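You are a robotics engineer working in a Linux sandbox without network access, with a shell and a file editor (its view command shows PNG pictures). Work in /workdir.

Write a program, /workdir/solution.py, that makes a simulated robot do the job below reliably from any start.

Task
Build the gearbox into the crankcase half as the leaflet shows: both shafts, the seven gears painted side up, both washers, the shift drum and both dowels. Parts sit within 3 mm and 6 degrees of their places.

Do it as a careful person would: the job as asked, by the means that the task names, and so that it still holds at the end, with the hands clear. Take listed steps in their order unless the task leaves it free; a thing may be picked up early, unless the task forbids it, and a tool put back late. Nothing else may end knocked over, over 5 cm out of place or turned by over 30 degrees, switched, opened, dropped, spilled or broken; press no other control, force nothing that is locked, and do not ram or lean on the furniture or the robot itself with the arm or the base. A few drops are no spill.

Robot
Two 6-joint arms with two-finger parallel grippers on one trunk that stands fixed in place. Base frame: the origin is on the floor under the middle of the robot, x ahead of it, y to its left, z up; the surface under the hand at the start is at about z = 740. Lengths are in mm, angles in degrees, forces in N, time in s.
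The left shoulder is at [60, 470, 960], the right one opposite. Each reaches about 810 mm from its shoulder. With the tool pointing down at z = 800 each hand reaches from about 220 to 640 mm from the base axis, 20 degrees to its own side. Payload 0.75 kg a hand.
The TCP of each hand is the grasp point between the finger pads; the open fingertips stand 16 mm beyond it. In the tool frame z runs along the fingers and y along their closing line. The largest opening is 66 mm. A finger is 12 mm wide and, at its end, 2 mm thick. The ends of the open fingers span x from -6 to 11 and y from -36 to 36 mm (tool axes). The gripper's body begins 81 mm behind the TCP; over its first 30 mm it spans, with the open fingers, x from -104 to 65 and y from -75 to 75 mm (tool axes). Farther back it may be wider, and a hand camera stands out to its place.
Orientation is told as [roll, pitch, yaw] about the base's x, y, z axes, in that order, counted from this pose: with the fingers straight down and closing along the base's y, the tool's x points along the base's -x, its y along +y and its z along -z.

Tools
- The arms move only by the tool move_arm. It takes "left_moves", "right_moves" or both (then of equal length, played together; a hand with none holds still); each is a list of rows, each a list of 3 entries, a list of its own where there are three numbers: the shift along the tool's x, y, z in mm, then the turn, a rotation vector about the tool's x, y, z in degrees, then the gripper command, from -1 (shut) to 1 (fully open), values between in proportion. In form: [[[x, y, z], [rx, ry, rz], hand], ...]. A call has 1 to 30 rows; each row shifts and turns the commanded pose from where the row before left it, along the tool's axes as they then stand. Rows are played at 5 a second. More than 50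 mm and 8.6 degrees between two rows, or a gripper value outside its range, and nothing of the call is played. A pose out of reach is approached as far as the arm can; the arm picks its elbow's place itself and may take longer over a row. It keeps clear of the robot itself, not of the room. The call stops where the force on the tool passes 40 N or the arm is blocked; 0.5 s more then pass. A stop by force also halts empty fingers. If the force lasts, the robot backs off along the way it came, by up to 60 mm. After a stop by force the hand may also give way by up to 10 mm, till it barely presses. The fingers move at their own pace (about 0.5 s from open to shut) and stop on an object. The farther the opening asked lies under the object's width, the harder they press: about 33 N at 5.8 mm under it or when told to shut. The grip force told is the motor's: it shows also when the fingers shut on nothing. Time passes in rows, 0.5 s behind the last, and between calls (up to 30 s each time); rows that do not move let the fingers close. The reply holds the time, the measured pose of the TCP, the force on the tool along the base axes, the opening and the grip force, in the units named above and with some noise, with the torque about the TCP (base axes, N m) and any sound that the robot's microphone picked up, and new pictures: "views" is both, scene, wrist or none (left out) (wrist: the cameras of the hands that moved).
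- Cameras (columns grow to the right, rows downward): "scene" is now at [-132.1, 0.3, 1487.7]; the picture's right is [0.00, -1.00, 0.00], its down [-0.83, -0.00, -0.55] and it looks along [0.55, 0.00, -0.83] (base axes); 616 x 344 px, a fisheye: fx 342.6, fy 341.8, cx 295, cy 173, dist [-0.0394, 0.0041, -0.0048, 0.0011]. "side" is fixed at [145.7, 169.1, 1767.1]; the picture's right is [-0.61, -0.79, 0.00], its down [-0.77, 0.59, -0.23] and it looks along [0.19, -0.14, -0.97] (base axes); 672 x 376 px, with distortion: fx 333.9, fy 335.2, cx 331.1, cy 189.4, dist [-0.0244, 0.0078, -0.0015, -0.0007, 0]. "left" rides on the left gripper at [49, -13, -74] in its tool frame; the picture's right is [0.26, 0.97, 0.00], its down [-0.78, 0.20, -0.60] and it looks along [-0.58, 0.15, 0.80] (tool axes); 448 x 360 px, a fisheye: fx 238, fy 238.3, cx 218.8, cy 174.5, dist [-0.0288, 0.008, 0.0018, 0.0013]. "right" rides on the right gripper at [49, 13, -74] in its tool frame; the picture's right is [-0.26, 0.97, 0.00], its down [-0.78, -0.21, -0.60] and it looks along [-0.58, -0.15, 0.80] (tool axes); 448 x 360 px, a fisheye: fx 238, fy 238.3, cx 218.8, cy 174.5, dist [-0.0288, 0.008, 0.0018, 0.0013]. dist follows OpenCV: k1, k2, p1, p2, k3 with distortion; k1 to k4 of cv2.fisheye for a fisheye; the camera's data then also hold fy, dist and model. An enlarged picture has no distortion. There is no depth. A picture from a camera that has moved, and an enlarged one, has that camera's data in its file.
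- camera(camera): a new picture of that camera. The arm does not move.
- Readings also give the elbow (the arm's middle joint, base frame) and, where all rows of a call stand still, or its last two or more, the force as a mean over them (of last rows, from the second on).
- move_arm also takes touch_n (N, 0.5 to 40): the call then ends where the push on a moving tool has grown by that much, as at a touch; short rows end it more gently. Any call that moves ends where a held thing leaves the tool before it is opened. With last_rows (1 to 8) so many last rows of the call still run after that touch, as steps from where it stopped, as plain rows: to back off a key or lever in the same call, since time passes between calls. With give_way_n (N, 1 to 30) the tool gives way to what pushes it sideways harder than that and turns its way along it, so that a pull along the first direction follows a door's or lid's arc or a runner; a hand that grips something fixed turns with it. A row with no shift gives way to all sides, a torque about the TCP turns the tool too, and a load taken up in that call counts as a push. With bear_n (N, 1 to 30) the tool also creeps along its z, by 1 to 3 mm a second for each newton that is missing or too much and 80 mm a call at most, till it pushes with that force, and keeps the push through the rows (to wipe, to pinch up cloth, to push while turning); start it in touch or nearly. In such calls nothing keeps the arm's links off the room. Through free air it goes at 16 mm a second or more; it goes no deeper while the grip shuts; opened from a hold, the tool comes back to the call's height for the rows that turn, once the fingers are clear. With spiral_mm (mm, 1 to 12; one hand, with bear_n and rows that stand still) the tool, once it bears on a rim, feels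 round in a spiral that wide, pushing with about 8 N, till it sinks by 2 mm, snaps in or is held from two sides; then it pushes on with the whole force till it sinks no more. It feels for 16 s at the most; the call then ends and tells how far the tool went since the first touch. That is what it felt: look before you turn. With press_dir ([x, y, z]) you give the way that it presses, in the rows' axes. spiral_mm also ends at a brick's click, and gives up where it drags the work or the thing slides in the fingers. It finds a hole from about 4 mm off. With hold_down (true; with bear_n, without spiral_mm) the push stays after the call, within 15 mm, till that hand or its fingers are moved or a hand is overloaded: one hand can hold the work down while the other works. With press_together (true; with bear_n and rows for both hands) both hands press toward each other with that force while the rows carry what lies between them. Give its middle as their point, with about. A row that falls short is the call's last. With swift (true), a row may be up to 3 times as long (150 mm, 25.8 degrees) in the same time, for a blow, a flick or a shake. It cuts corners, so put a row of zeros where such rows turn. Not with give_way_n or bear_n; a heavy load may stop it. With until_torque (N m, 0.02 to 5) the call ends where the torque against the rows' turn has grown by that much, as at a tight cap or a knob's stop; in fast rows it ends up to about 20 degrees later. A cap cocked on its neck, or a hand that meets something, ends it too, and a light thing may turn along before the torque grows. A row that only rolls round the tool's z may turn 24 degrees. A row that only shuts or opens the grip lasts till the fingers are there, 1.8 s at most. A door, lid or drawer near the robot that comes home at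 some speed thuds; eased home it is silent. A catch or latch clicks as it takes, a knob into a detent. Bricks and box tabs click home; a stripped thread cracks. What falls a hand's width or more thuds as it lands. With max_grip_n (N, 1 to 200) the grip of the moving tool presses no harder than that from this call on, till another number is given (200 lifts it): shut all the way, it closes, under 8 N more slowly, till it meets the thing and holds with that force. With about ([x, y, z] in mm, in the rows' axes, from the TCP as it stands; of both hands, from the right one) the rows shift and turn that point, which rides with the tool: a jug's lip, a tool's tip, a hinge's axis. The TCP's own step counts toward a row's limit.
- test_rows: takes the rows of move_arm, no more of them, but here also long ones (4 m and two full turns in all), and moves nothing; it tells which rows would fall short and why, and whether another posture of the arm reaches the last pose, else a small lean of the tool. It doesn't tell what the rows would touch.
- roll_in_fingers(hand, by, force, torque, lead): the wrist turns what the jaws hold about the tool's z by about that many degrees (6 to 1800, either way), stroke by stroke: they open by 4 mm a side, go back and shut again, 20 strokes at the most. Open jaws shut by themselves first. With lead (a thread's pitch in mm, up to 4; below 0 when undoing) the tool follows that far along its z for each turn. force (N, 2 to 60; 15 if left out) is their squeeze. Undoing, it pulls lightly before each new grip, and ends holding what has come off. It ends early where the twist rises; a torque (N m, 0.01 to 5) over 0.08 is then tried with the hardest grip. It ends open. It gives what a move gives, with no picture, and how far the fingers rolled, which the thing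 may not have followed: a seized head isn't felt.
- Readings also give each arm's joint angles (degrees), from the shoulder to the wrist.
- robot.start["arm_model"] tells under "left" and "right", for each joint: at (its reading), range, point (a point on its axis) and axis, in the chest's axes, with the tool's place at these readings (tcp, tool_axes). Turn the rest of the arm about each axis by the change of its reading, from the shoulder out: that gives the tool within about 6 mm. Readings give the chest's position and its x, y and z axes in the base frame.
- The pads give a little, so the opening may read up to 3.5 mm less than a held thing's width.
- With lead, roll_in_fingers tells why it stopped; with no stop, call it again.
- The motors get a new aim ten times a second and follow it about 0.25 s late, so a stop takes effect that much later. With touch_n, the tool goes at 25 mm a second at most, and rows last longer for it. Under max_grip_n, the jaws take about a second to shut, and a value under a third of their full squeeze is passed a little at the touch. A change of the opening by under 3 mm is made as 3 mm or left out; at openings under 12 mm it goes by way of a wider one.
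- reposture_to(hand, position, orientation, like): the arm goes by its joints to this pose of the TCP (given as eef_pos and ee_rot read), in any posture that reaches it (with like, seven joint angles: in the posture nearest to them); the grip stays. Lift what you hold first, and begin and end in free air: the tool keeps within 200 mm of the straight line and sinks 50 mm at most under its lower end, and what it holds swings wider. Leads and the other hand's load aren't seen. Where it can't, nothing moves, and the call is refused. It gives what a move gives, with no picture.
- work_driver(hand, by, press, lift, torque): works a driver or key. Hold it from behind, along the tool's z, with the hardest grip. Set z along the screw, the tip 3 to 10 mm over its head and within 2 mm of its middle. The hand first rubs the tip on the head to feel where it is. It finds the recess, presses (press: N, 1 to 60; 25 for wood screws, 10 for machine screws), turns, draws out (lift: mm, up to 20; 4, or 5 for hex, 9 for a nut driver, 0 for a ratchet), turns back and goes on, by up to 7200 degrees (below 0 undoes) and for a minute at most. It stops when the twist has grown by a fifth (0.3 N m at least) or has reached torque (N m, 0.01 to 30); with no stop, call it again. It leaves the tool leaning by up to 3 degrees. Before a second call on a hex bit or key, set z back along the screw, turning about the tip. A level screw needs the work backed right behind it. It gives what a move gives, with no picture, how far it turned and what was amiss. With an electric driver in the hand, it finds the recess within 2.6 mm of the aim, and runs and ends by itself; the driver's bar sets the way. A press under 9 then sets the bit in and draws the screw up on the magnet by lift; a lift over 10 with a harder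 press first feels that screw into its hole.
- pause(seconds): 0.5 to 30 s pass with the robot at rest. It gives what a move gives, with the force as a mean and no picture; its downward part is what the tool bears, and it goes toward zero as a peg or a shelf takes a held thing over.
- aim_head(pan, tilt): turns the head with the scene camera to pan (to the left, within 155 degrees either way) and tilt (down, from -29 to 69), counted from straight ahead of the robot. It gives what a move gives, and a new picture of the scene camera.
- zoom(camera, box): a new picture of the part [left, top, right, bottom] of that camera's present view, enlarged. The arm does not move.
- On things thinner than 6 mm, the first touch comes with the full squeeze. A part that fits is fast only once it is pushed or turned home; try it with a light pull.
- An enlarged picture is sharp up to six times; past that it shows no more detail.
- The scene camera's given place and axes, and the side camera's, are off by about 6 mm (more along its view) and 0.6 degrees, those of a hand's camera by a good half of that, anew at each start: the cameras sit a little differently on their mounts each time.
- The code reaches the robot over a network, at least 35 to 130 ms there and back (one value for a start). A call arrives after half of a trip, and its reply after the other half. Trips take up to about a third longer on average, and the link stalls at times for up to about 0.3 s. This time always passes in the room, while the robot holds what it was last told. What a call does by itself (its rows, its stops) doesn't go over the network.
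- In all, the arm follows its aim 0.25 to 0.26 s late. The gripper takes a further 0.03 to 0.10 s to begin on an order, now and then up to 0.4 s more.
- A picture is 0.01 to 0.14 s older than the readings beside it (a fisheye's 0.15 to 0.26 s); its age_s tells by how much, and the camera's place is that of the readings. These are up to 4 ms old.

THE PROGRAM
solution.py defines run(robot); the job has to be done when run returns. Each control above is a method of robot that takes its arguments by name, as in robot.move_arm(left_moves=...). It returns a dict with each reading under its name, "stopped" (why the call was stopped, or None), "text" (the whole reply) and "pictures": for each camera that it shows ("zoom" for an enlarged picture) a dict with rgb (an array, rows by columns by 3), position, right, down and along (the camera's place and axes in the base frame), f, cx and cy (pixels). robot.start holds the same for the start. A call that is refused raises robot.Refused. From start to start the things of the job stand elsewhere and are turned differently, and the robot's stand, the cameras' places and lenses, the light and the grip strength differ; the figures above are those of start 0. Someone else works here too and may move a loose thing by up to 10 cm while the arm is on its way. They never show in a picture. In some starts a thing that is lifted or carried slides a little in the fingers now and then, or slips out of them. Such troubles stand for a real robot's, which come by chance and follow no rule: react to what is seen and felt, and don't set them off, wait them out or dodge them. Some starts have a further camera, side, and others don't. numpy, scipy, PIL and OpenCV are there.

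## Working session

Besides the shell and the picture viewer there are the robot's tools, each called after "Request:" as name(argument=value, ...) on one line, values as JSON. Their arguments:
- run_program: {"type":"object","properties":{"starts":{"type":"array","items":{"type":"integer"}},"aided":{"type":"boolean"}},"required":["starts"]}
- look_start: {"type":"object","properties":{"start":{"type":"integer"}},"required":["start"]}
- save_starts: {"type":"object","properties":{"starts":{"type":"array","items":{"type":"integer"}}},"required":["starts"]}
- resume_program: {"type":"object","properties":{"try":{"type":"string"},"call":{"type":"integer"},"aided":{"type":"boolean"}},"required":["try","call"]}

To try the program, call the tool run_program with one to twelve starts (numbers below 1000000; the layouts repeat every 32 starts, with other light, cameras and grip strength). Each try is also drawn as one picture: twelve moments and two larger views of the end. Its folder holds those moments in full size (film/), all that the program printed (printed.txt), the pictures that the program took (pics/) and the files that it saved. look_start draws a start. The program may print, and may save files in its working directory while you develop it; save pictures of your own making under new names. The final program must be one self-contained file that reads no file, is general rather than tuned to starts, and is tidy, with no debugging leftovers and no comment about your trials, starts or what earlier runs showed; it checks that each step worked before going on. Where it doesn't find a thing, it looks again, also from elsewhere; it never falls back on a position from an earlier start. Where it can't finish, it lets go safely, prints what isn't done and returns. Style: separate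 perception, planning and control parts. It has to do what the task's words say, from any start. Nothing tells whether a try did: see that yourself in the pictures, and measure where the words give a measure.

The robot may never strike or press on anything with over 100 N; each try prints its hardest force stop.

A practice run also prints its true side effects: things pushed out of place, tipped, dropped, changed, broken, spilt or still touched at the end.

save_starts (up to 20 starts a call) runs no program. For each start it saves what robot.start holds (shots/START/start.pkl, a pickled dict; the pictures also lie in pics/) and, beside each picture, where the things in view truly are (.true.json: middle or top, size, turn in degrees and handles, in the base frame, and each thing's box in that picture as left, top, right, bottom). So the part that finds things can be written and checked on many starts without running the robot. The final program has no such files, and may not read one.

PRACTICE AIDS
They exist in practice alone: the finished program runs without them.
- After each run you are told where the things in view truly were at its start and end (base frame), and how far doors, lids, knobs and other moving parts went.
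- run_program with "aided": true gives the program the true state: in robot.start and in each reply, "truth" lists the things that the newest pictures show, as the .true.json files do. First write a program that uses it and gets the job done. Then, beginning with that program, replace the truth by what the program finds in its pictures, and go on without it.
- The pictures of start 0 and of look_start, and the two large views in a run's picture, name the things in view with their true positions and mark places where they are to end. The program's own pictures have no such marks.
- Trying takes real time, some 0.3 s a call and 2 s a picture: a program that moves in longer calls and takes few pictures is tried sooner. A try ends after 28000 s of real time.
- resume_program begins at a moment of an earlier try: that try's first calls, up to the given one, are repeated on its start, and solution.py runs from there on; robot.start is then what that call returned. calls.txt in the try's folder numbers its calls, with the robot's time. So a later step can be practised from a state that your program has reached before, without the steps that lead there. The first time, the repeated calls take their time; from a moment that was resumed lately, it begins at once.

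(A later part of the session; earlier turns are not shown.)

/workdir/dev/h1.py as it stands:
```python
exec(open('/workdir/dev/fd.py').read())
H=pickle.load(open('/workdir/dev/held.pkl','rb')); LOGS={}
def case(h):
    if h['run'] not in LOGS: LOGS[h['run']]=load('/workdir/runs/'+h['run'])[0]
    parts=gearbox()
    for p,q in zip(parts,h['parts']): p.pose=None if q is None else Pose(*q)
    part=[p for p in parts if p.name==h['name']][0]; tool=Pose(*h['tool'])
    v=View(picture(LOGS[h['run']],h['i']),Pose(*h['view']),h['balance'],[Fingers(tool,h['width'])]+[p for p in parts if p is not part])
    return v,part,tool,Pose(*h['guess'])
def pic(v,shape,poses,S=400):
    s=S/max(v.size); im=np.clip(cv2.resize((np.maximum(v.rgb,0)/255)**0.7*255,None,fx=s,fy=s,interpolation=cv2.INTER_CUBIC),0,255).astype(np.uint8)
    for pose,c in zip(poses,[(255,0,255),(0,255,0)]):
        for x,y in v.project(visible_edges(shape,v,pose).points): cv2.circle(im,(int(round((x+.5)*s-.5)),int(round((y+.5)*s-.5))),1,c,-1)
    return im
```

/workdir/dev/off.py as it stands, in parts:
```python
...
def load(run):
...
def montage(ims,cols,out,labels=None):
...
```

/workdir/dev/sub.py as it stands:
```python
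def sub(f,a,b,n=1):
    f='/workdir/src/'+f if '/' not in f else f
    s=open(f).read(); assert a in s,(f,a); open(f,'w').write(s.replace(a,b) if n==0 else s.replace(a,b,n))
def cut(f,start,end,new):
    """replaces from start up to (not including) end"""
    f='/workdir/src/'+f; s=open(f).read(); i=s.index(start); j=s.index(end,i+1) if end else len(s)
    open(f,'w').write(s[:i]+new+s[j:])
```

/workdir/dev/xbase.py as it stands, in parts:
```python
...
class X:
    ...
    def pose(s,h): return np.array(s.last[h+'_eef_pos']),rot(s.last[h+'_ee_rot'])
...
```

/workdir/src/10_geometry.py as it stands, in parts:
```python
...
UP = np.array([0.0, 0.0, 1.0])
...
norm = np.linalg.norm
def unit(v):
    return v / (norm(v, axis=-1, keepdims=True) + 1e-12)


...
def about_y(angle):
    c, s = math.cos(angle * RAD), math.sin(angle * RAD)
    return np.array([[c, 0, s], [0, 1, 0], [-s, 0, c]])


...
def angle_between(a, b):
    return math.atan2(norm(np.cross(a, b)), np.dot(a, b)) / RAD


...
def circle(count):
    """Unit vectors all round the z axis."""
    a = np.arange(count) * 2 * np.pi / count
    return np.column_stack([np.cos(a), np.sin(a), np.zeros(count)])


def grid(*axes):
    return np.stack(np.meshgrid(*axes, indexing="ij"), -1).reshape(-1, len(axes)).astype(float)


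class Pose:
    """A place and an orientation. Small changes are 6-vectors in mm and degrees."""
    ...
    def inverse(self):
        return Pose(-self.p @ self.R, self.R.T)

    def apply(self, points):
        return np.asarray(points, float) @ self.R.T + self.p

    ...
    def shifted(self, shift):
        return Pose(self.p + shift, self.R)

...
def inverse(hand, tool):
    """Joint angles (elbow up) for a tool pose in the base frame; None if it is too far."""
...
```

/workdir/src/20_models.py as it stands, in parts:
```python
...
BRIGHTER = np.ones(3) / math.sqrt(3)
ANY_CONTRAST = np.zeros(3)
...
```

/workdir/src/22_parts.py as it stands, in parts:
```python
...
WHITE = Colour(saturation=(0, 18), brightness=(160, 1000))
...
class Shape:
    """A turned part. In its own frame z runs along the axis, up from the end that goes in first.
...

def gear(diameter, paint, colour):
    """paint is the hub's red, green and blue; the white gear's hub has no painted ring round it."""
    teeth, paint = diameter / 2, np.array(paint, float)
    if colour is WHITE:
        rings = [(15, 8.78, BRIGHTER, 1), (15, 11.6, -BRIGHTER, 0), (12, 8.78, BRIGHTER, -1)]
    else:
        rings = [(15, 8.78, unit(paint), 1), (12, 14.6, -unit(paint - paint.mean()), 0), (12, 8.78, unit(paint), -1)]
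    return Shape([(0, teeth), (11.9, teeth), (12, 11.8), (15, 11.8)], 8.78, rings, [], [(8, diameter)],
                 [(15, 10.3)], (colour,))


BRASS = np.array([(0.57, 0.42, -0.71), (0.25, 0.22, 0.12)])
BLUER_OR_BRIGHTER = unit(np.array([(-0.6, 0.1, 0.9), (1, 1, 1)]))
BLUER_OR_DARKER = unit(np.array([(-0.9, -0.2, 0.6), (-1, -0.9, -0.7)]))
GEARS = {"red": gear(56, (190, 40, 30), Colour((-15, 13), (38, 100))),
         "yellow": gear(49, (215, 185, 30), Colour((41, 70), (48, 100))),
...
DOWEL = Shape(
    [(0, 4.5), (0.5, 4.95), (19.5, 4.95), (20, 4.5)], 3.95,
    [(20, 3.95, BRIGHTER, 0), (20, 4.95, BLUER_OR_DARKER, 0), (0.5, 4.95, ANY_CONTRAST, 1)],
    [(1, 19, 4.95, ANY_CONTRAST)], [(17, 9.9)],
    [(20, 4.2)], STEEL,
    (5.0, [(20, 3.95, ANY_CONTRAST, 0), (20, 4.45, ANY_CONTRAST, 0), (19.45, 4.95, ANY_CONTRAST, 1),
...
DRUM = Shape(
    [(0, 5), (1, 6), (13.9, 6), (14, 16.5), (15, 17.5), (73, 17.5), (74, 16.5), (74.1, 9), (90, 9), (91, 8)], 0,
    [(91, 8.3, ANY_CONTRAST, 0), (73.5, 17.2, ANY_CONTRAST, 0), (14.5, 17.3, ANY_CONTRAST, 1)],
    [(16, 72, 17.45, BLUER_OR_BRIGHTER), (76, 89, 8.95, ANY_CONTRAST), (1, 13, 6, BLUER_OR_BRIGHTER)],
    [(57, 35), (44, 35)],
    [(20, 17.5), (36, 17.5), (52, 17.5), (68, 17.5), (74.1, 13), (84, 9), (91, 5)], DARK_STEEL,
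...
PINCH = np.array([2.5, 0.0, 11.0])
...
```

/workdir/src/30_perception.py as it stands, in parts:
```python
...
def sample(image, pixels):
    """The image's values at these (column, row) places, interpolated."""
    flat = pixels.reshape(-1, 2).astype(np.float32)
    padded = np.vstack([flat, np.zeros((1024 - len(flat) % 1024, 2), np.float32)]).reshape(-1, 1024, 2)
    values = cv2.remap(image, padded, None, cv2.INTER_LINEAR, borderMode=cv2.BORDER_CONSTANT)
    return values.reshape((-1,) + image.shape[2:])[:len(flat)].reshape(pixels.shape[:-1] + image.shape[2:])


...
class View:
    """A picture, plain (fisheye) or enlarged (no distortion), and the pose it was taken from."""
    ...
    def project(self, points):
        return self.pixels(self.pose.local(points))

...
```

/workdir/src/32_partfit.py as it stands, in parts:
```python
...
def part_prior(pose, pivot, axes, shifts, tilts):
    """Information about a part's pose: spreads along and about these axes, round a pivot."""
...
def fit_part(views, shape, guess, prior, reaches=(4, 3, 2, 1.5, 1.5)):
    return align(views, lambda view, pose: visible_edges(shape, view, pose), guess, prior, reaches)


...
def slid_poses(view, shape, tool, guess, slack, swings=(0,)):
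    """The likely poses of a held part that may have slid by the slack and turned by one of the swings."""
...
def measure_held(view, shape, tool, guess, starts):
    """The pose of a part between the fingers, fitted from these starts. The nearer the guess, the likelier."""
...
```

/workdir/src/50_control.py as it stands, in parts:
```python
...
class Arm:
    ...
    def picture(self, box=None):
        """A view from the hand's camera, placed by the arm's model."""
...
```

```bash
cd /workdir; cat > dev/h10.py <<'EOF'
exec(open('/workdir/dev/h1.py').read())
from multiprocessing import Pool
def one(h):
    v,part,tool,g=case(h); sh=part.shape; rng=np.random.default_rng(h['i'])
    plain=View(picture(LOGS[h['run']],h['i']-1),v.pose,h['balance'],v.blockers)
    f0=measure_held(v,sh,tool,g,slid_poses(v,sh,tool,g,2.5)); out=[]
    for k in range(6 if sh in (DOWEL,DRUM) else 2):
        grip=Pose(tool.apply(PINCH),tool.R); ch=Pose([rng.uniform(-4,4),0,rng.uniform(-7,7)],about_y(rng.uniform(-20,20)))
        g=grip@ch@grip.inverse()@f0.pose; t0=time.time()
        rough=measure_held(plain,sh,tool,g,slid_poses(plain,sh,tool,g,9,range(-36,37,12)))
        f=measure_held(v,sh,tool,g,[s for p in (g,rough.pose) for s in slid_poses(v,sh,tool,p,2.5)])
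        if f.share<0.7:
            starts=[f.pose]+[s for shift in grid([-5,0,5],[0],[-5,0,5]) for s in slid_poses(v,sh,tool,g.shifted(tool.R@shift),2.5,range(-24,25,12))]
            f=measure_held(v,sh,tool,g,starts)
        out.append((part.name.split()[-1],norm(f.pose.p-f0.pose.p),angle_between(f.pose.axis,f0.pose.axis),f.share,f0.share,time.time()-t0))
    return out
with Pool(2) as P: R=sum(P.map(one,[h for h in H if h['i'] not in (512,516,520,523,478,578,581,476,501,518) and re.search(sys.argv[1],h['name'])]),[])
for n in sorted({r[0] for r in R}):
    A=np.array([r[1:] for r in R if r[0]==n]); bad=(A[:,0]>2)|(A[:,1]>5); print(n,len(A),'bad',bad.sum(),'t',A[:,4].mean().round(1),A[:,4].max().round(1),'share',np.percentile(A[:,3],[0,25,50,100]),A[bad][:8,:4].round(2).tolist())
EOF
export OMP_NUM_THREADS=1; time python3 dev/h10.py .
```

```text
countershaft 12 bad 0 t 1.8 4.1 share [0.67 0.68 0.72 0.82] []
dowel 30 bad 0 t 1.6 2.7 share [0.76 0.78 0.78 0.83] []
drum 24 bad 0 t 4.4 5.6 share [0.49 0.56 0.59 0.68] []
gear 88 bad 6 t 1.4 3.3 share [0.48 0.62 0.69 0.91] [[3.22, 7.34, 0.74, 0.52], [3.14, 7.08, 0.74, 0.52], [1.15, 5.83, 0.66, 0.68], [3.98, 0.25, 0.69, 0.5], [3.81, 0.39, 0.69, 0.5], [1.16, 6.15, 0.62, 0.56]]
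shaft 12 bad 4 t 2.7 3.2 share [0.63 0.63 0.67 0.73] [[4.48, 2.68, 0.7, 0.68], [4.5, 2.69, 0.69, 0.68], [3.57, 1.8, 0.59, 0.63], [3.66, 1.83, 0.6, 0.63]]
washer 20 bad 3 t 2.3 2.7 share [0.31 0.4  0.46 0.67] [[3.16, 13.84, 0.26, 0.31], [2.32, 3.49, 0.39, 0.4], [1.33, 6.02, 0.43, 0.38]]
real	3m36.248s
user	6m20.527s
sys	0m1.731s
```

```bash
cd /workdir; cat > dev/h11.py <<'EOF'
exec(open('/workdir/dev/h1.py').read())
from multiprocessing import Pool
def one(h):
    v,part,tool,g=case(h); sh=part.shape
    f0=measure_held(v,sh,tool,g,slid_poses(v,sh,tool,g,2.5))
    starts=[f0.pose]+[s for shift in grid([-5,0,5],[0],[-5,0,5]) for s in slid_poses(v,sh,tool,g.shifted(tool.R@shift),2.5,range(-24,25,12))]
    fits=[fit_part([v],sh,p,part_prior(p,tool.apply(PINCH),tool.R,(2,0.8,2),(0.5,3,0.5))) for p in starts]
    f=max(fits,key=lambda f:f.evidence)
    d=norm(f.pose.p-f0.pose.p),angle_between(f.pose.axis,f0.pose.axis)
    if d[0]>1.5 or d[1]>3: return pic(v,sh,[f0.pose,f.pose],500),f"{h['run'][-7:]} {h['i']} {h['name'][:6]} {f0.matched}/{f0.expected} {f.matched}/{f.expected} {d[0]:.1f} {d[1]:.0f}"
with Pool(2) as P: R=[r for r in P.map(one,[h for h in H if h['i'] not in (512,516,520,523,478,578,581,476,501,518) and re.search('gear|washer',h['name'])]) if r]
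print([r[1] for r in R]); montage([r[0] for r in R][:9],3,'h11.png',[r[1] for r in R])
EOF
export OMP_NUM_THREADS=1; time python3 dev/h11.py
```

```text
['_start0 132 red ge 49/86 64/80 3.0 8', '_start2 361 counte 42/82 42/82 1.7 1', '_start7 202 green  55/84 57/85 1.2 7', '_start7 254 white  44/80 61/80 3.9 0']
real	0m52.360s
user	1m40.215s
sys	0m0.549s
```

View /workdir/view/h11.png

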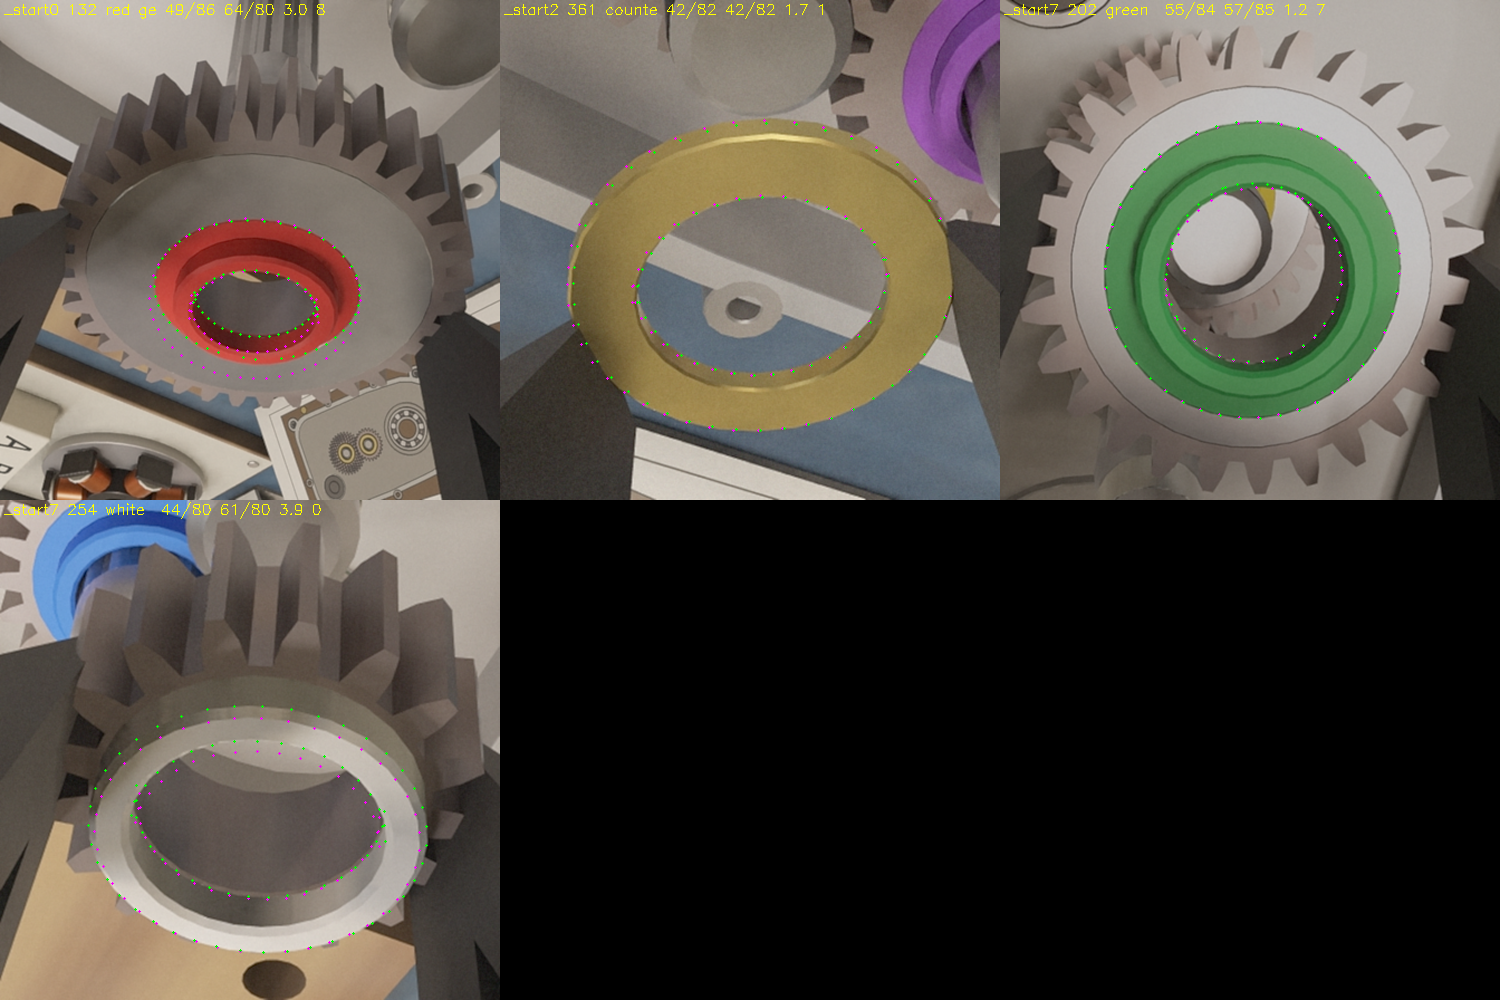

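```bash
cd /workdir; cat dev/h6.py; cat dev/fd.py; python3 - <<'EOF'
import pickle
H=pickle.load(open('/workdir/dev/held.pkl','rb'))
print(len(H)); print([(h['run'][-7:],h['i'],h['name'][:6]) for h in H if 'gear' in h['name']])
EOF
```

```text
exec(open('/workdir/dev/h1.py').read())
# residual of each ring and flank, in mm, after the fit
import copy
for h in H:
    if sys.argv[1] in h['name'] and h['i'] not in (501,512,516,520,523,478,578,581):
        v,part,tool,g=case(h); sh=part.shape; f=measure_held(v,sh,tool,g,slid_poses(v,sh,tool,g,2.5))
        a,b=tool.inverse()@g,tool.inverse()@f.pose
        txt=f"{h['run'][9:]}:{h['i']} {f.matched}/{f.expected} {b.p-a.p} {turn_vector(swing(a.axis,b.axis))[1]:5.1f} |"
        E=visible_edges(sh,v,f.pose); loc=f.pose.local(E.points); px,n=v.normals(E); off,found=v.edge_offsets(px,n,E.contrast,4)
        sc=v.focal[0]/norm(E.points-v.pose.p,axis=1); ring=np.abs(E.tangents@f.pose.axis)<0.5
        key=np.round(np.column_stack([loc[:,2]*ring,np.hypot(loc[:,0],loc[:,1])]),2)
        for k in np.unique(key,axis=0):
            m=(key==k).all(1); txt+=f" {k[0]:g},{k[1]:g}:{np.median((off/sc)[m&found]) if (m&found).any() else np.nan:+.2f}({(m&found).sum()}/{m.sum()})"
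        print(txt)
"""finder data"""
import sys; sys.path.insert(0,'/workdir/dev')
from off import *
import time
exec(source())
def trace(*a): pass
def data(d):
    log,notes=load(d)
    sc=[n for n in notes if n[1]=='scene'][0]
    cam=Pose(sc[2],sc[3]); base=Pose(sc[4],sc[5])@Pose(-shoulder('left'))
    bench=Relief.of_bench(base)
    truth=[n for n in notes if n[1]=='truth'][0][2]
    T={t['name']:np.array(t['centre']) for t in truth}; O=T['main shaft']*[1,1,0]+[-85,188.8,0]
    for t in truth: t['b']=np.array(t['centre'])-O
    i=[k for k,l in enumerate(log) if l[0]=='aim_head'][0]
    B=white_balance(View(picture(log,i),cam)); scene=View(picture(log,i),cam,B,[bench])
    HB={}
    for n in notes:
        if n[1]=='view' and log[n[0]][1]['camera'] not in HB:
            b=white_balance(View(picture(log,n[0]),Pose(n[3],n[4]),1,[Fingers(Pose(n[5],n[6]),n[7])]))
            if (b!=1).any(): HB[log[n[0]][1]['camera']]=b
    tiles=[View(picture(log,n[0]),cam,B,[bench]) for n in notes if n[1]=='tile']
    hands=[View(picture(log,n[0]),Pose(n[3],n[4]),HB.get(log[n[0]][1]['camera'],1),[Fingers(Pose(n[5],n[6]),n[7]),bench]) for n in notes if n[1]=='view']
    drums=[View(picture(log,n[0]),Pose(n[3],n[4]),HB.get(log[n[0]][1]['camera'],1),[Fingers(Pose(n[5],n[6]),n[7]),bench]) for n in notes if n[1]=='drum']
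    return dict(bench=bench,truth=truth,scene=scene,tiles=tiles,hands=hands,drums=drums,base=base)
RUNS=sorted(glob.glob('/workdir/runs/015_*'),key=lambda d:int(d.split('start')[1]))
NAMES={**{c+' marked gear':GEARS[c] for c in GEARS},'thrust washer':WASHER,'case dowel':DOWEL,'shift drum':DRUM}

def draw(v,shape,pose,label,S=220):
    m=pose.apply(shape.middle); c=v.project(m); r=(max(shape.length/2,shape.radius)+10)*v.scale(m)*1.1
    M=np.array([[S/2/r,0,S/2-c[0]*S/2/r],[0,S/2/r,S/2-c[1]*S/2/r]])
    im=np.clip(cv2.warpAffine(v.rgb,M,(S,S),flags=cv2.INTER_CUBIC),0,255).astype(np.uint8)
    for x,y in v.project(visible_edges(shape,v,pose).points)@M[:,:2].T+M[:,2]: im[int(np.clip(round(y),0,S-1)),int(np.clip(round(x),0,S-1))]=(255,0,255)
    cv2.putText(im,label,(3,14),0,0.5,(255,255,0),1); return im
85
[('_start0', 132, 'red ge'), ('_start0', 195, 'yellow'), ('_start0', 240, 'green '), ('_start0', 281, 'blue g'), ('_start0', 311, 'white '), ('_start0', 346, 'orange'), ('_start0', 379, 'purple'), ('_start2', 149, 'red ge'), ('_start2', 182, 'yellow'), ('_start2', 207, 'green '), ('_start2', 237, 'blue g'), ('_start2', 266, 'white '), ('_start2', 297, 'orange'), ('_start2', 326, 'purple'), ('_start7', 145, 'red ge'), ('_start7', 173, 'yellow'), ('_start7', 202, 'green '), ('_start7', 228, 'blue g'), ('_start7', 254, 'white '), ('_start7', 286, 'orange'), ('_start7', 316, 'purple'), ('start18', 168, 'red ge'), ('start18', 199, 'red ge'), ('start18', 233, 'yellow'), ('start18', 255, 'yellow'), ('start18', 287, 'green '), ('start18', 316, 'blue g'), ('start18', 341, 'blue g'), ('start18', 371, 'white '), ('start18', 408, 'orange'), ('start18', 456, 'purple'), ('start22', 142, 'red ge'), ('start22', 168, 'red ge'), ('start22', 200, 'yellow'), ('start22', 224, 'yellow'), ('start22',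 253, 'green '), ('start22', 284, 'green '), ('start22', 328, 'blue g'), ('start22', 354, 'white '), ('start22', 385, 'orange'), ('start22', 417, 'purple'), ('start24', 164, 'red ge'), ('start24', 194, 'yellow'), ('start24', 222, 'green ')]
```

```bash
cd /workdir; cat > dev/h12.py <<'EOF'
exec(open('/workdir/dev/h1.py').read())
rows=[];labels=[]
best={}
for h in H:
    if 'gear' in h['name']:
        v,part,tool,g=case(h); a=angle_between(v.pose.p-g.p,g.axis); best.setdefault(h['name'],[]).append((a,h['i'],h))
for n,l in best.items():
    l.sort(key=lambda t:t[:2])
    a,_,h=l[0]; v,part,tool,g=case(h); sh=part.shape; f=measure_held(v,sh,tool,g,slid_poses(v,sh,tool,g,2.5))
    rs=np.arange(7,30,0.025)
    for z in (15,12):
        P=circle(70)[:,None]*rs[:,None]+UP*z
        im=np.clip(sample(v.rgb,v.project(f.pose.apply(P)))*1.3,0,255).astype(np.uint8)
        for r in range(7,30): im[:4,int((r-7)/0.025)]=(255,255,0); cv2.putText(im,str(r),(int((r-7)/0.025)-5,66),0,0.35,(255,255,0),1)
        rows.append(im); labels.append(f'{n} z{z} {a:.0f}')
montage(rows,1,'h12.png',labels)
EOF
python3 dev/h12.py
```

```text
(no output)
```

View /workdir/view/h12.png

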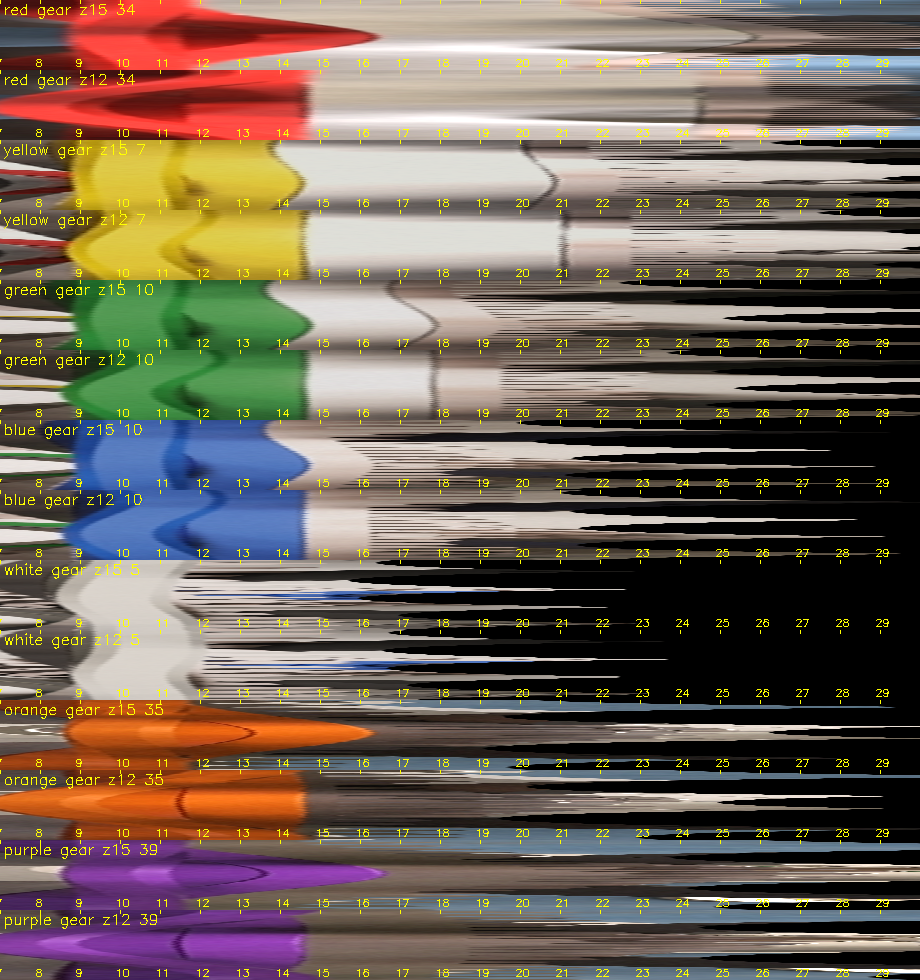

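```bash
cd /workdir; python3 - <<'EOF'
exec(open('dev/sub.py').read())
cut('22_parts.py','def gear(','BRASS =','''def gear(diameter, paint, colour):
    """paint is the hub's red, green and blue; the white gear's hub has no painted ring round it."""
    teeth, paint = diameter / 2, np.array(paint, float)
    details = [(15, 11.1, ANY_CONTRAST, 1), (15, 9.3, ANY_CONTRAST, -1), (14.5, 11.6, ANY_CONTRAST, -1),
               (12, 11.6, ANY_CONTRAST, 1), (14.5, 8.78, unit(paint), 1)]
    if colour is WHITE:
        rings = [(15, 8.78, BRIGHTER, 1), (15, 11.6, -BRIGHTER, 0), (12, 8.78, BRIGHTER, -1)]
    else:
        rings = [(15, 8.78, unit(paint), 1), (12, 14.6, -unit(paint - paint.mean()), 0), (12, 8.78, unit(paint), -1)]
    details += rings[1 + (colour is WHITE):] + [(12, teeth - 3.4, ANY_CONTRAST, 0)] * (teeth > 20.7)
    return Shape([(0, teeth), (11.9, teeth), (12, 11.6), (14.5, 11.6), (15, 11.1)], 8.78, rings, [], [(8, diameter)],
                 [(15, 10.2)], (colour,), (5.0, details))


''')
EOF
export OMP_NUM_THREADS=1; python3 dev/h6.py gear | cut -c1-260
```

```text
0:132 90/229 [-0.06  0.86  5.26]  -8.9 | 12,8.78:+0.30(18/22) 12,11.6:+0.15(17/19) 12,14.6:-0.01(23/45) 12,24.6:-0.11(36/60) 14.5,8.78:-0.22(17/18) 14.5,11.6:-0.10(9/24) 15,9.3:-0.26(16/22) 15,11.1:+0.12(18/19)
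0:195 141/216 [-0.41  0.63  0.15]  -0.3 | 12,8.78:+0.04(18/20) 12,11.6:+0.00(17/19) 12,14.6:+0.04(35/39) 12,21.1:+0.00(40/55) 14.5,8.78:-0.37(9/18) 14.5,11.6:-0.07(16/24) 15,9.3:-0.09(21/21) 15,11.1:+0.17(19/20)
0:240 119/212 [ 0.26  0.25 -0.25]  -0.2 | 12,8.78:+0.20(9/20) 12,11.6:-0.05(15/19) 12,14.6:-0.05(35/40) 12,17.6:+0.05(43/50) 14.5,8.78:-0.24(7/18) 14.5,11.6:-0.15(11/24) 15,9.3:-0.11(20/21) 15,11.1:+0.12(19/20)
0:281 91/168 [ 1.23 -0.39 -0.15]  -0.8 | 12,8.78:+0.21(18/21) 12,11.6:-0.02(19/19) 12,14.6:+0.00(45/45) 14.5,8.78:-0.13(18/18) 14.5,11.6:+0.08(11/24) 15,9.3:-0.14(18/22) 15,11.1:+0.22(14/19)
0:311 83/123 [ 1.6   0.09 -0.88]  -0.1 | 12,8.78:-0.18(8/20) 12,11.6:+0.15(9/19) 14.5,8.78:+0.03(19/19) 14.5,11.6:-0.01(23/24) 15,9.3:+0.01(18/22) 15,11.1:-0.03(19/19)
0:346 92/168 [ 1.45 -0.07 -0.47]  -0.7 | 12,8.78:+0.12(21/21) 12,11.6:-0.02(19/19) 12,14.6:-0.02(45/45) 14.5,8.78:-0.15(17/18) 14.5,11.6:+0.13(11/24) 15,9.3:-0.23(17/22) 15,11.1:+0.22(12/19)
0:379 81/168 [-0.16 -0.02 -0.34]  -3.0 | 12,8.78:-0.14(9/21) 12,11.6:+0.06(8/19) 12,14.6:-0.08(34/45) 14.5,8.78:-0.09(12/19) 14.5,11.6:+0.01(23/24) 15,9.3:+0.08(15/22) 15,11.1:+0.21(19/19)
2:149 132/224 [-0.47 -0.51  0.07]  -0.2 | 12,8.78:+0.33(8/19) 12,11.6:+0.00(16/20) 12,14.6:+0.05(37/43) 12,24.6:-0.05(49/60) 14.5,8.78:-0.39(13/18) 14.5,11.6:+0.22(14/24) 15,9.3:-0.08(21/21) 15,11.1:+0.19(18/19)
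2:182 130/222 [ 0.07 -0.11  0.06]  -0.0 | 12,8.78:+0.13(15/19) 12,11.6:+0.02(16/20) 12,14.6:+0.03(36/45) 12,21.1:-0.01(40/55) 14.5,8.78:-0.36(10/18) 14.5,11.6:-0.06(14/24) 15,9.3:-0.09(21/21) 15,11.1:+0.17(19/20)
2:207 177/217 [ 0.07 -0.09 -0.68]  -0.0 | 12,8.78:-0.02(12/25) 12,11.6:+0.02(14/14) 12,14.6:-0.08(45/45) 12,17.6:+0.04(50/50) 14.5,8.78:+0.01(10/14) 14.5,11.6:-0.16(29/30) 15,9.3:+0.12(25/25) 15,11.1:-0.03(14/14)
2:237 99/167 [-2.64 -0.08 -0.41]  -3.6 | 12,8.78:-0.18(8/20) 12,11.6:+0.02(15/19) 12,14.6:-0.04(37/45) 14.5,8.78:-0.24(12/18) 14.5,11.6:+0.01(23/24) 15,9.3:+0.01(13/21) 15,11.1:+0.12(19/20)
2:266 81/123 [ 0.17 -0.02 -0.75]   0.1 | 12,8.78:-0.15(10/21) 12,11.6:+0.12(8/19) 14.5,8.78:+0.04(16/18) 14.5,11.6:-0.01(23/24) 15,9.3:+0.02(18/21) 15,11.1:-0.03(20/20)
2:297 87/168 [-1.3  -0.11 -0.45]  -2.8 | 12,8.78:-0.11(11/21) 12,11.6:+0.07(16/19) 12,14.6:-0.05(38/45) 14.5,8.78:-0.16(12/18) 14.5,11.6:+0.03(23/24) 15,9.3:+0.07(13/22) 15,11.1:+0.18(15/20)
2:326 91/168 [-0.28 -0.08 -1.17]  -0.4 | 12,8.78:-0.13(10/21) 12,11.6:+0.15(8/19) 12,14.6:-0.13(29/45) 14.5,8.78:+0.01(15/18) 14.5,11.6:-0.00(23/24) 15,9.3:+0.05(18/21) 15,11.1:-0.00(18/20)
7:145 137/224 [ 0.11 -0.79 -0.12]  -0.2 | 12,8.78:+0.30(10/19) 12,11.6:-0.00(16/20) 12,14.6:+0.05(37/43) 12,24.6:-0.04(51/60) 14.5,8.78:-0.37(12/18) 14.5,11.6:+0.13(14/24) 15,9.3:-0.06(21/21) 15,11.1:+0.14(19/19)
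7:173 176/224 [-0.08 -0.38  0.23]  -0.6 | 12,8.78:+0.16(23/24) 12,11.6:+0.10(16/16) 12,14.6:+0.03(45/45) 12,21.1:-0.05(41/55) 14.5,8.78:+0.08(16/16) 14.5,11.6:-0.01(28/28) 15,9.3:-0.33(23/24) 15,11.1:-0.08(16/16)
7:202 167/217 [-0.04 -0.3  -0.85]   0.4 | 12,8.78:-0.04(10/24) 12,11.6:+0.04(14/14) 12,14.6:-0.08(45/45) 12,17.6:+0.05(50/50) 14.5,8.78:+0.02(5/15) 14.5,11.6:-0.17(28/29) 15,9.3:+0.14(25/26) 15,11.1:-0.04(14/14)
7:228 116/166 [-0.31 -0.13  0.12]  -0.6 | 12,8.78:+0.02(17/25) 12,11.6:+0.04(13/13) 12,14.6:-0.01(45/45) 14.5,8.78:-0.01(11/14) 14.5,11.6:-0.09(29/30) 15,9.3:+0.18(24/25) 15,11.1:-0.02(14/14)
7:254 80/122 [ 1.17 -0.03 -1.18]  -0.6 | 12,8.78:-0.19(8/21) 12,11.6:+0.13(8/19) 14.5,8.78:+0.05(15/18) 14.5,11.6:-0.00(24/24) 15,9.3:+0.02(17/21) 15,11.1:-0.02(19/19)
7:286 77/167 [ 0.14 -0.25 -0.29]  -0.5 | 12,8.78:+0.18(12/21) 12,11.6:+0.01(15/19) 12,14.6:+0.01(39/45) 14.5,8.78:-0.23(8/18) 14.5,11.6:+0.13(10/24) 15,9.3:-0.14(18/21) 15,11.1:+0.22(16/19)
7:316 88/168 [ 0.53 -0.2  -0.96]  -0.3 | 12,8.78:-0.21(10/21) 12,11.6:+0.15(10/20) 12,14.6:-0.16(28/45) 14.5,8.78:+0.04(12/18) 14.5,11.6:-0.02(23/24) 15,9.3:+0.03(18/21) 15,11.1:-0.01(18/19)
18:168 168/229 [ 0.79 -0.86  0.13]  -0.6 | 12,8.78:-0.05(19/21) 12,11.6:+0.10(14/20) 12,14.6:+0.12(45/45) 12,24.6:-0.04(58/60) 14.5,8.78:-0.27(18/18) 14.5,11.6:+0.32(17/25) 15,9.3:-0.10(21/21) 15,11.1:+0.21(18/19)
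18:199 150/229 [-1.3   0.16  0.46]  -2.4 | 12,8.78:+0.10(20/21) 12,11.6:+0.07(20/20) 12,14.6:+0.09(45/45) 12,24.6:-0.06(50/60) 14.5,8.78:-0.17(15/18) 14.5,11.6:+0.42(21/25) 15,9.3:-0.25(21/21) 15,11.1:+0.15(17/19)
18:233 167/223 [ 0.19 -0.33 -0.31]  -0.2 | 12,8.78:-0.01(21/21) 12,11.6:+0.01(18/18) 12,14.6:+0.02(45/45) 12,21.1:-0.01(50/55) 14.5,8.78:-0.27(18/18) 14.5,11.6:+0.31(22/25) 15,9.3:-0.20(22/22) 15,11.1:+0.11(19/19)
18:255 168/223 [-1.92  0.03 -0.01]  -0.6 | 12,8.78:+0.23(21/21) 12,11.6:-0.00(19/19) 12,14.6:+0.01(45/45) 12,21.1:-0.02(54/55) 14.5,8.78:-0.19(18/18) 14.5,11.6:+0.13(20/25) 15,9.3:-0.18(21/21) 15,11.1:+0.23(19/19)
18:287 114/204 [ 1.96 -0.09  1.37]  -0.5 | 12,8.78:+0.22(8/17) 12,11.6:-0.07(18/20) 12,14.6:-0.03(32/33) 12,17.6:+0.08(33/50) 14.5,8.78:-0.27(6/19) 14.5,11.6:+0.01(15/24) 15,9.3:-0.05(19/21) 15,11.1:+0.04(19/20)
18:316 101/169 [ 0.87 -0.04 -0.59]  -0.5 | 12,8.78:+0.13(12/21) 12,11.6:+0.01(19/19) 12,14.6:-0.00(45/45) 14.5,8.78:-0.08(18/18) 14.5,11.6:+0.11(18/25) 15,9.3:-0.22(19/22) 15,11.1:-0.02(17/19)
18:341 89/168 [-0.07  0.05 -0.3 ]  -0.6 | 12,8.78:+0.21(19/21) 12,11.6:-0.00(18/19) 12,14.6:+0.01(45/45) 14.5,8.78:-0.13(18/18) 14.5,11.6:-0.00(11/25) 15,9.3:-0.20(19/21) 15,11.1:+0.22(17/19)
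18:371 69/124 [2.22 0.03 0.92]   6.8 | 12,8.78:+0.02(14/25) 12,11.6:-0.08(12/13) 14.5,8.78:+0.00(14/14) 14.5,11.6:-0.01(30/31) 15,9.3:+0.00(15/27) 15,11.1:-0.01(9/13)
18:408 97/165 [-1.6   0.08 -1.11]  -3.4 | 12,8.78:-0.16(9/20) 12,11.6:-0.04(19/19) 12,14.6:-0.01(35/43) 14.5,8.78:-0.22(9/18) 14.5,11.6:-0.02(24/24) 15,9.3:+0.05(18/22) 15,11.1:+0.04(13/19)
18:456 98/165 [-0.3  -0.03 -0.53]  -0.9 | 12,8.78:+0.16(19/20) 12,11.6:-0.04(19/19) 12,14.6:+0.01(36/43) 14.5,8.78:-0.14(9/18) 14.5,11.6:+0.14(8/24) 15,9.3:-0.11(20/22) 15,11.1:+0.09(16/19)
22:142 155/220 [-0.07  1.3   0.47]   0.4 | 12,8.78:-0.09(19/19) 12,11.6:+0.02(20/20) 12,14.6:+0.07(35/40) 12,24.6:-0.02(52/60) 14.5,8.78:-0.34(11/18) 14.5,11.6:-0.03(14/23) 15,9.3:-0.04(21/21) 15,11.1:+0.18(19/19)
22:168 155/229 [-0.75 -0.24  1.05]  -0.8 | 12,8.78:+0.32(20/21) 12,11.6:+0.01(20/20) 12,14.6:+0.11(45/45) 12,24.6:-0.05(52/60) 14.5,8.78:-0.24(18/18) 14.5,11.6:+0.13(18/25) 15,9.3:-0.09(21/21) 15,11.1:+0.17(19/19)
22:200 164/223 [-0.08  0.55  0.55]  -0.3 | 12,8.78:-0.07(22/22) 12,11.6:+0.05(17/19) 12,14.6:+0.01(45/45) 12,21.1:+0.00(51/55) 14.5,8.78:-0.22(17/17) 14.5,11.6:+0.12(19/25) 15,9.3:-0.24(21/22) 15,11.1:-0.24(17/18)
22:224 157/224 [-0.28 -0.12  0.36]  -0.9 | 12,8.78:+0.21(21/21) 12,11.6:-0.01(19/20) 12,14.6:+0.02(45/45) 12,21.1:-0.01(44/55) 14.5,8.78:-0.31(15/18) 14.5,11.6:+0.20(16/25) 15,9.3:-0.18(21/21) 15,11.1:+0.11(16/19)
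22:253 139/218 [-2.12  0.31 -0.34]  -0.7 | 12,8.78:+0.02(11/22) 12,11.6:-0.02(19/19) 12,14.6:-0.06(45/45) 12,17.6:+0.05(47/50) 14.5,8.78:-0.26(15/18) 14.5,11.6:+0.14(17/24) 15,9.3:+0.05(15/22) 15,11.1:-0.27(15/18)
22:284 132/219 [ 0.33  0.07 -0.27]  -0.4 | 12,8.78:+0.07(19/21) 12,11.6:+0.01(20/20) 12,14.6:-0.04(44/45) 12,17.6:+0.02(47/50) 14.5,8.78:-0.19(11/18) 14.5,11.6:+0.30(21/25) 15,9.3:-0.28(20/21) 15,11.1:+0.23(16/19)
22:328 89/167 [ 0.6   0.06 -0.07]  -1.4 | 12,8.78:+0.04(19/20) 12,11.6:-0.00(20/20) 12,14.6:-0.02(39/45) 14.5,8.78:-0.15(9/18) 14.5,11.6:+0.18(13/24) 15,9.3:-0.28(19/21) 15,11.1:+0.08(17/19)
22:354 66/124 [-0.16 -0.03  0.01]   0.9 | 12,8.78:+0.00(21/21) 12,11.6:+0.14(13/20) 14.5,8.78:+0.04(15/18) 14.5,11.6:+0.04(19/25) 15,9.3:+0.20(9/21) 15,11.1:-0.03(18/19)
22:385 96/167 [-1.62 -0.04  0.25]  -3.4 | 12,8.78:-0.24(13/20) 12,11.6:-0.02(20/20) 12,14.6:-0.01(37/45) 14.5,8.78:-0.20(8/18) 14.5,11.6:-0.00(24/24) 15,9.3:+0.05(14/21) 15,11.1:+0.06(14/19)
22:417 90/169 [-0.65 -0.08  0.97]  -1.9 | 12,8.78:+0.06(18/21) 12,11.6:-0.00(20/20) 12,14.6:-0.02(42/45) 14.5,8.78:-0.27(15/18) 14.5,11.6:+0.38(18/25) 15,9.3:-0.26(20/21) 15,11.1:+0.13(16/19)
24:164 128/229 [-0.74 -0.98  0.86]  -2.8 | 12,8.78:+0.12(12/20) 12,11.6:+0.09(18/20) 12,14.6:+0.06(45/45) 12,24.6:-0.04(52/60) 14.5,8.78:-0.21(12/19) 14.5,11.6:+0.41(22/24) 15,9.3:-0.27(21/21) 15,11.1:+0.06(18/20)
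24:194 185/222 [-0.61 -0.36  0.37]  -0.5 | 12,8.78:+0.13(19/28) 12,11.6:+0.07(10/10) 12,14.6:+0.03(45/45) 12,21.1:-0.03(55/55) 14.5,8.78:+0.01(11/11) 14.5,11.6:-0.12(34/34) 15,9.3:-0.31(28/28) 15,11.1:-0.02(10/10)
24:222 129/219 [ 0.9  -0.06 -1.12]  -0.9 | 12,8.78:+0.18(10/20) 12,11.6:-0.04(17/20) 12,14.6:-0.04(38/45) 12,17.6:+0.05(46/50) 14.5,8.78:-0.23(10/19) 14.5,11.6:+0.10(17/24) 15,9.3:-0.17(20/21) 15,11.1:+0.13(19/20)
```

```bash
cd /workdir; python3 - <<'EOF'
exec(open('dev/sub.py').read())
cut('22_parts.py','def gear(','BRASS =','''def gear(diameter, paint, colour):
    """paint is the hub's red, green and blue; the white gear's hub has no painted ring round it."""
    teeth, paint = diameter / 2, np.array(paint, float)
    hub = [(14.5, 11.6, ANY_CONTRAST, -1), (12, 11.6, ANY_CONTRAST, 1)]
    if colour is WHITE:
        rings = [(15, 8.78, BRIGHTER, 1), (15, 11.6, -BRIGHTER, 0), (12, 8.78, BRIGHTER, -1)]
        details = [*hub, (15, 11.1, ANY_CONTRAST, 1), (15, 9.3, ANY_CONTRAST, -1), (14.5, 8.78, BRIGHTER, 1)]
    else:
        rings = [(14.7, 8.9, unit(paint), 1), (12, 14.6, -unit(paint - paint.mean()), 0), (12, 8.78, unit(paint), -1)]
        details = rings + hub + [(12, teeth - 3.4, ANY_CONTRAST, 0)] * (teeth > 20.7)
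    return Shape([(0, teeth), (11.9, teeth), (12, 11.6), (14.5, 11.6), (15, 11.1)], 8.78, rings, [], [(8, diameter)],
                 [(15, 10.2)], (colour,), (5.0, details))


''')
EOF
export OMP_NUM_THREADS=1; python3 dev/h6.py gear | cut -c1-200 | awk 'NR%3==1'; python3 dev/h10.py gear; python3 dev/h11.py
```

```text
0:132 74/188 [-0.11  0.78  5.01]  -8.7 | 12,8.78:+0.09(19/22) 12,11.6:+0.31(18/19) 12,14.6:+0.12(23/45) 12,24.6:-0.13(40/60) 14.5,11.6:-0.03(7/24) 14.7,8.9:-0.09(17/18)
0:281 77/127 [ 1.25 -0.38 -0.26]  -0.9 | 12,8.78:+0.18(18/21) 12,11.6:-0.01(19/19) 12,14.6:-0.01(45/45) 14.5,11.6:+0.11(10/24) 14.7,8.9:-0.14(18/18)
0:379 62/127 [-0.24 -0.02 -0.1 ]  -3.0 | 12,8.78:-0.06(9/21) 12,11.6:+0.07(8/19) 12,14.6:-0.05(37/45) 14.5,11.6:+0.06(24/24) 14.7,8.9:-0.18(11/18)
2:207 145/178 [-0.28 -0.02 -0.46]  -1.5 | 12,8.78:-0.01(12/26) 12,11.6:-0.03(13/13) 12,14.6:-0.05(45/45) 12,17.6:+0.07(50/50) 14.5,11.6:-0.10(30/30) 14.7,8.9:-0.04(13/14)
2:297 70/127 [-1.15 -0.11 -0.34]  -2.2 | 12,8.78:-0.05(11/21) 12,11.6:+0.06(16/19) 12,14.6:-0.03(40/45) 14.5,11.6:+0.13(24/24) 14.7,8.9:-0.18(11/18)
7:173 157/184 [-0.48 -0.31  0.31]  -2.5 | 12,8.78:+0.17(22/24) 12,11.6:+0.04(16/16) 12,14.6:+0.01(45/45) 12,21.1:-0.03(41/55) 14.5,11.6:-0.01(29/29) 14.7,8.9:+0.09(15/15)
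7:254 77/101 [ 1.18 -0.03 -1.2 ]  -0.6 | 12,11.6:+0.13(8/19) 14.5,8.78:+0.05(15/18) 14.5,11.6:-0.01(24/24) 15,9.3:+0.01(17/21) 15,11.1:-0.02(19/19)
18:168 144/189 [ 0.85 -0.87  0.01]  -0.5 | 12,8.78:-0.07(19/21) 12,11.6:+0.14(15/20) 12,14.6:+0.10(45/45) 12,24.6:-0.05(58/60) 14.5,11.6:+0.35(17/25) 14.7,8.9:-0.29(18/18)
18:255 155/183 [-1.81  0.07 -0.2 ]  -0.3 | 12,8.78:+0.20(21/21) 12,11.6:+0.05(19/19) 12,14.6:-0.01(45/45) 12,21.1:-0.03(53/55) 14.5,11.6:+0.20(24/25) 14.7,8.9:-0.20(18/18)
18:341 93/128 [-0.11  0.06 -0.4 ]  -0.8 | 12,8.78:+0.15(19/21) 12,11.6:+0.00(19/19) 12,14.6:-0.01(45/45) 14.5,11.6:+0.01(13/25) 14.7,8.9:-0.14(18/18)
18:456 76/124 [-0.76 -0.04 -1.11]  -2.9 | 12,8.78:-0.27(15/20) 12,11.6:+0.00(19/19) 12,14.6:-0.02(36/43) 14.5,11.6:+0.01(20/24) 14.7,8.9:-0.18(11/18)
22:200 148/183 [-0.12  0.56  0.59]  -0.5 | 12,8.78:-0.06(22/22) 12,11.6:+0.02(17/19) 12,14.6:+0.00(45/45) 12,21.1:-0.02(51/55) 14.5,11.6:+0.14(19/25) 14.7,8.9:-0.27(17/17)
22:284 126/179 [ 0.37  0.07 -0.35]  -0.3 | 12,8.78:+0.06(19/21) 12,11.6:+0.01(20/20) 12,14.6:-0.04(44/45) 12,17.6:+0.02(45/50) 14.5,11.6:+0.29(22/25) 14.7,8.9:-0.17(10/18)
22:385 77/127 [-1.55 -0.04  0.18]  -3.2 | 12,8.78:-0.24(13/20) 12,11.6:-0.00(20/20) 12,14.6:+0.01(37/45) 14.5,11.6:+0.00(24/24) 14.7,8.9:-0.21(8/18)
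24:194 163/183 [-0.99 -0.38  0.54]  -1.9 | 12,8.78:+0.12(20/29) 12,11.6:+0.08(6/6) 12,14.6:+0.06(45/45) 12,21.1:-0.02(55/55) 14.5,11.6:-0.07(38/38) 14.7,8.9:-0.17(10/10)
gear 88 bad 4 t 3.0 6.0 share [0.38 0.55 0.61 0.85] [[2.2, 5.66, 0.63, 0.38], [2.21, 5.6, 0.63, 0.38], [5.05, 3.22, 0.58, 0.73], [1.87, 7.67, 0.69, 0.73]]
['_start0 132 red ge 74/188 114/183 2.8 9', '_start2 182 yellow 105/181 109/177 1.3 3', '_start2 361 counte 42/82 42/82 1.7 1', 'start18 371 white  66/83 71/91 1.7 7']
```

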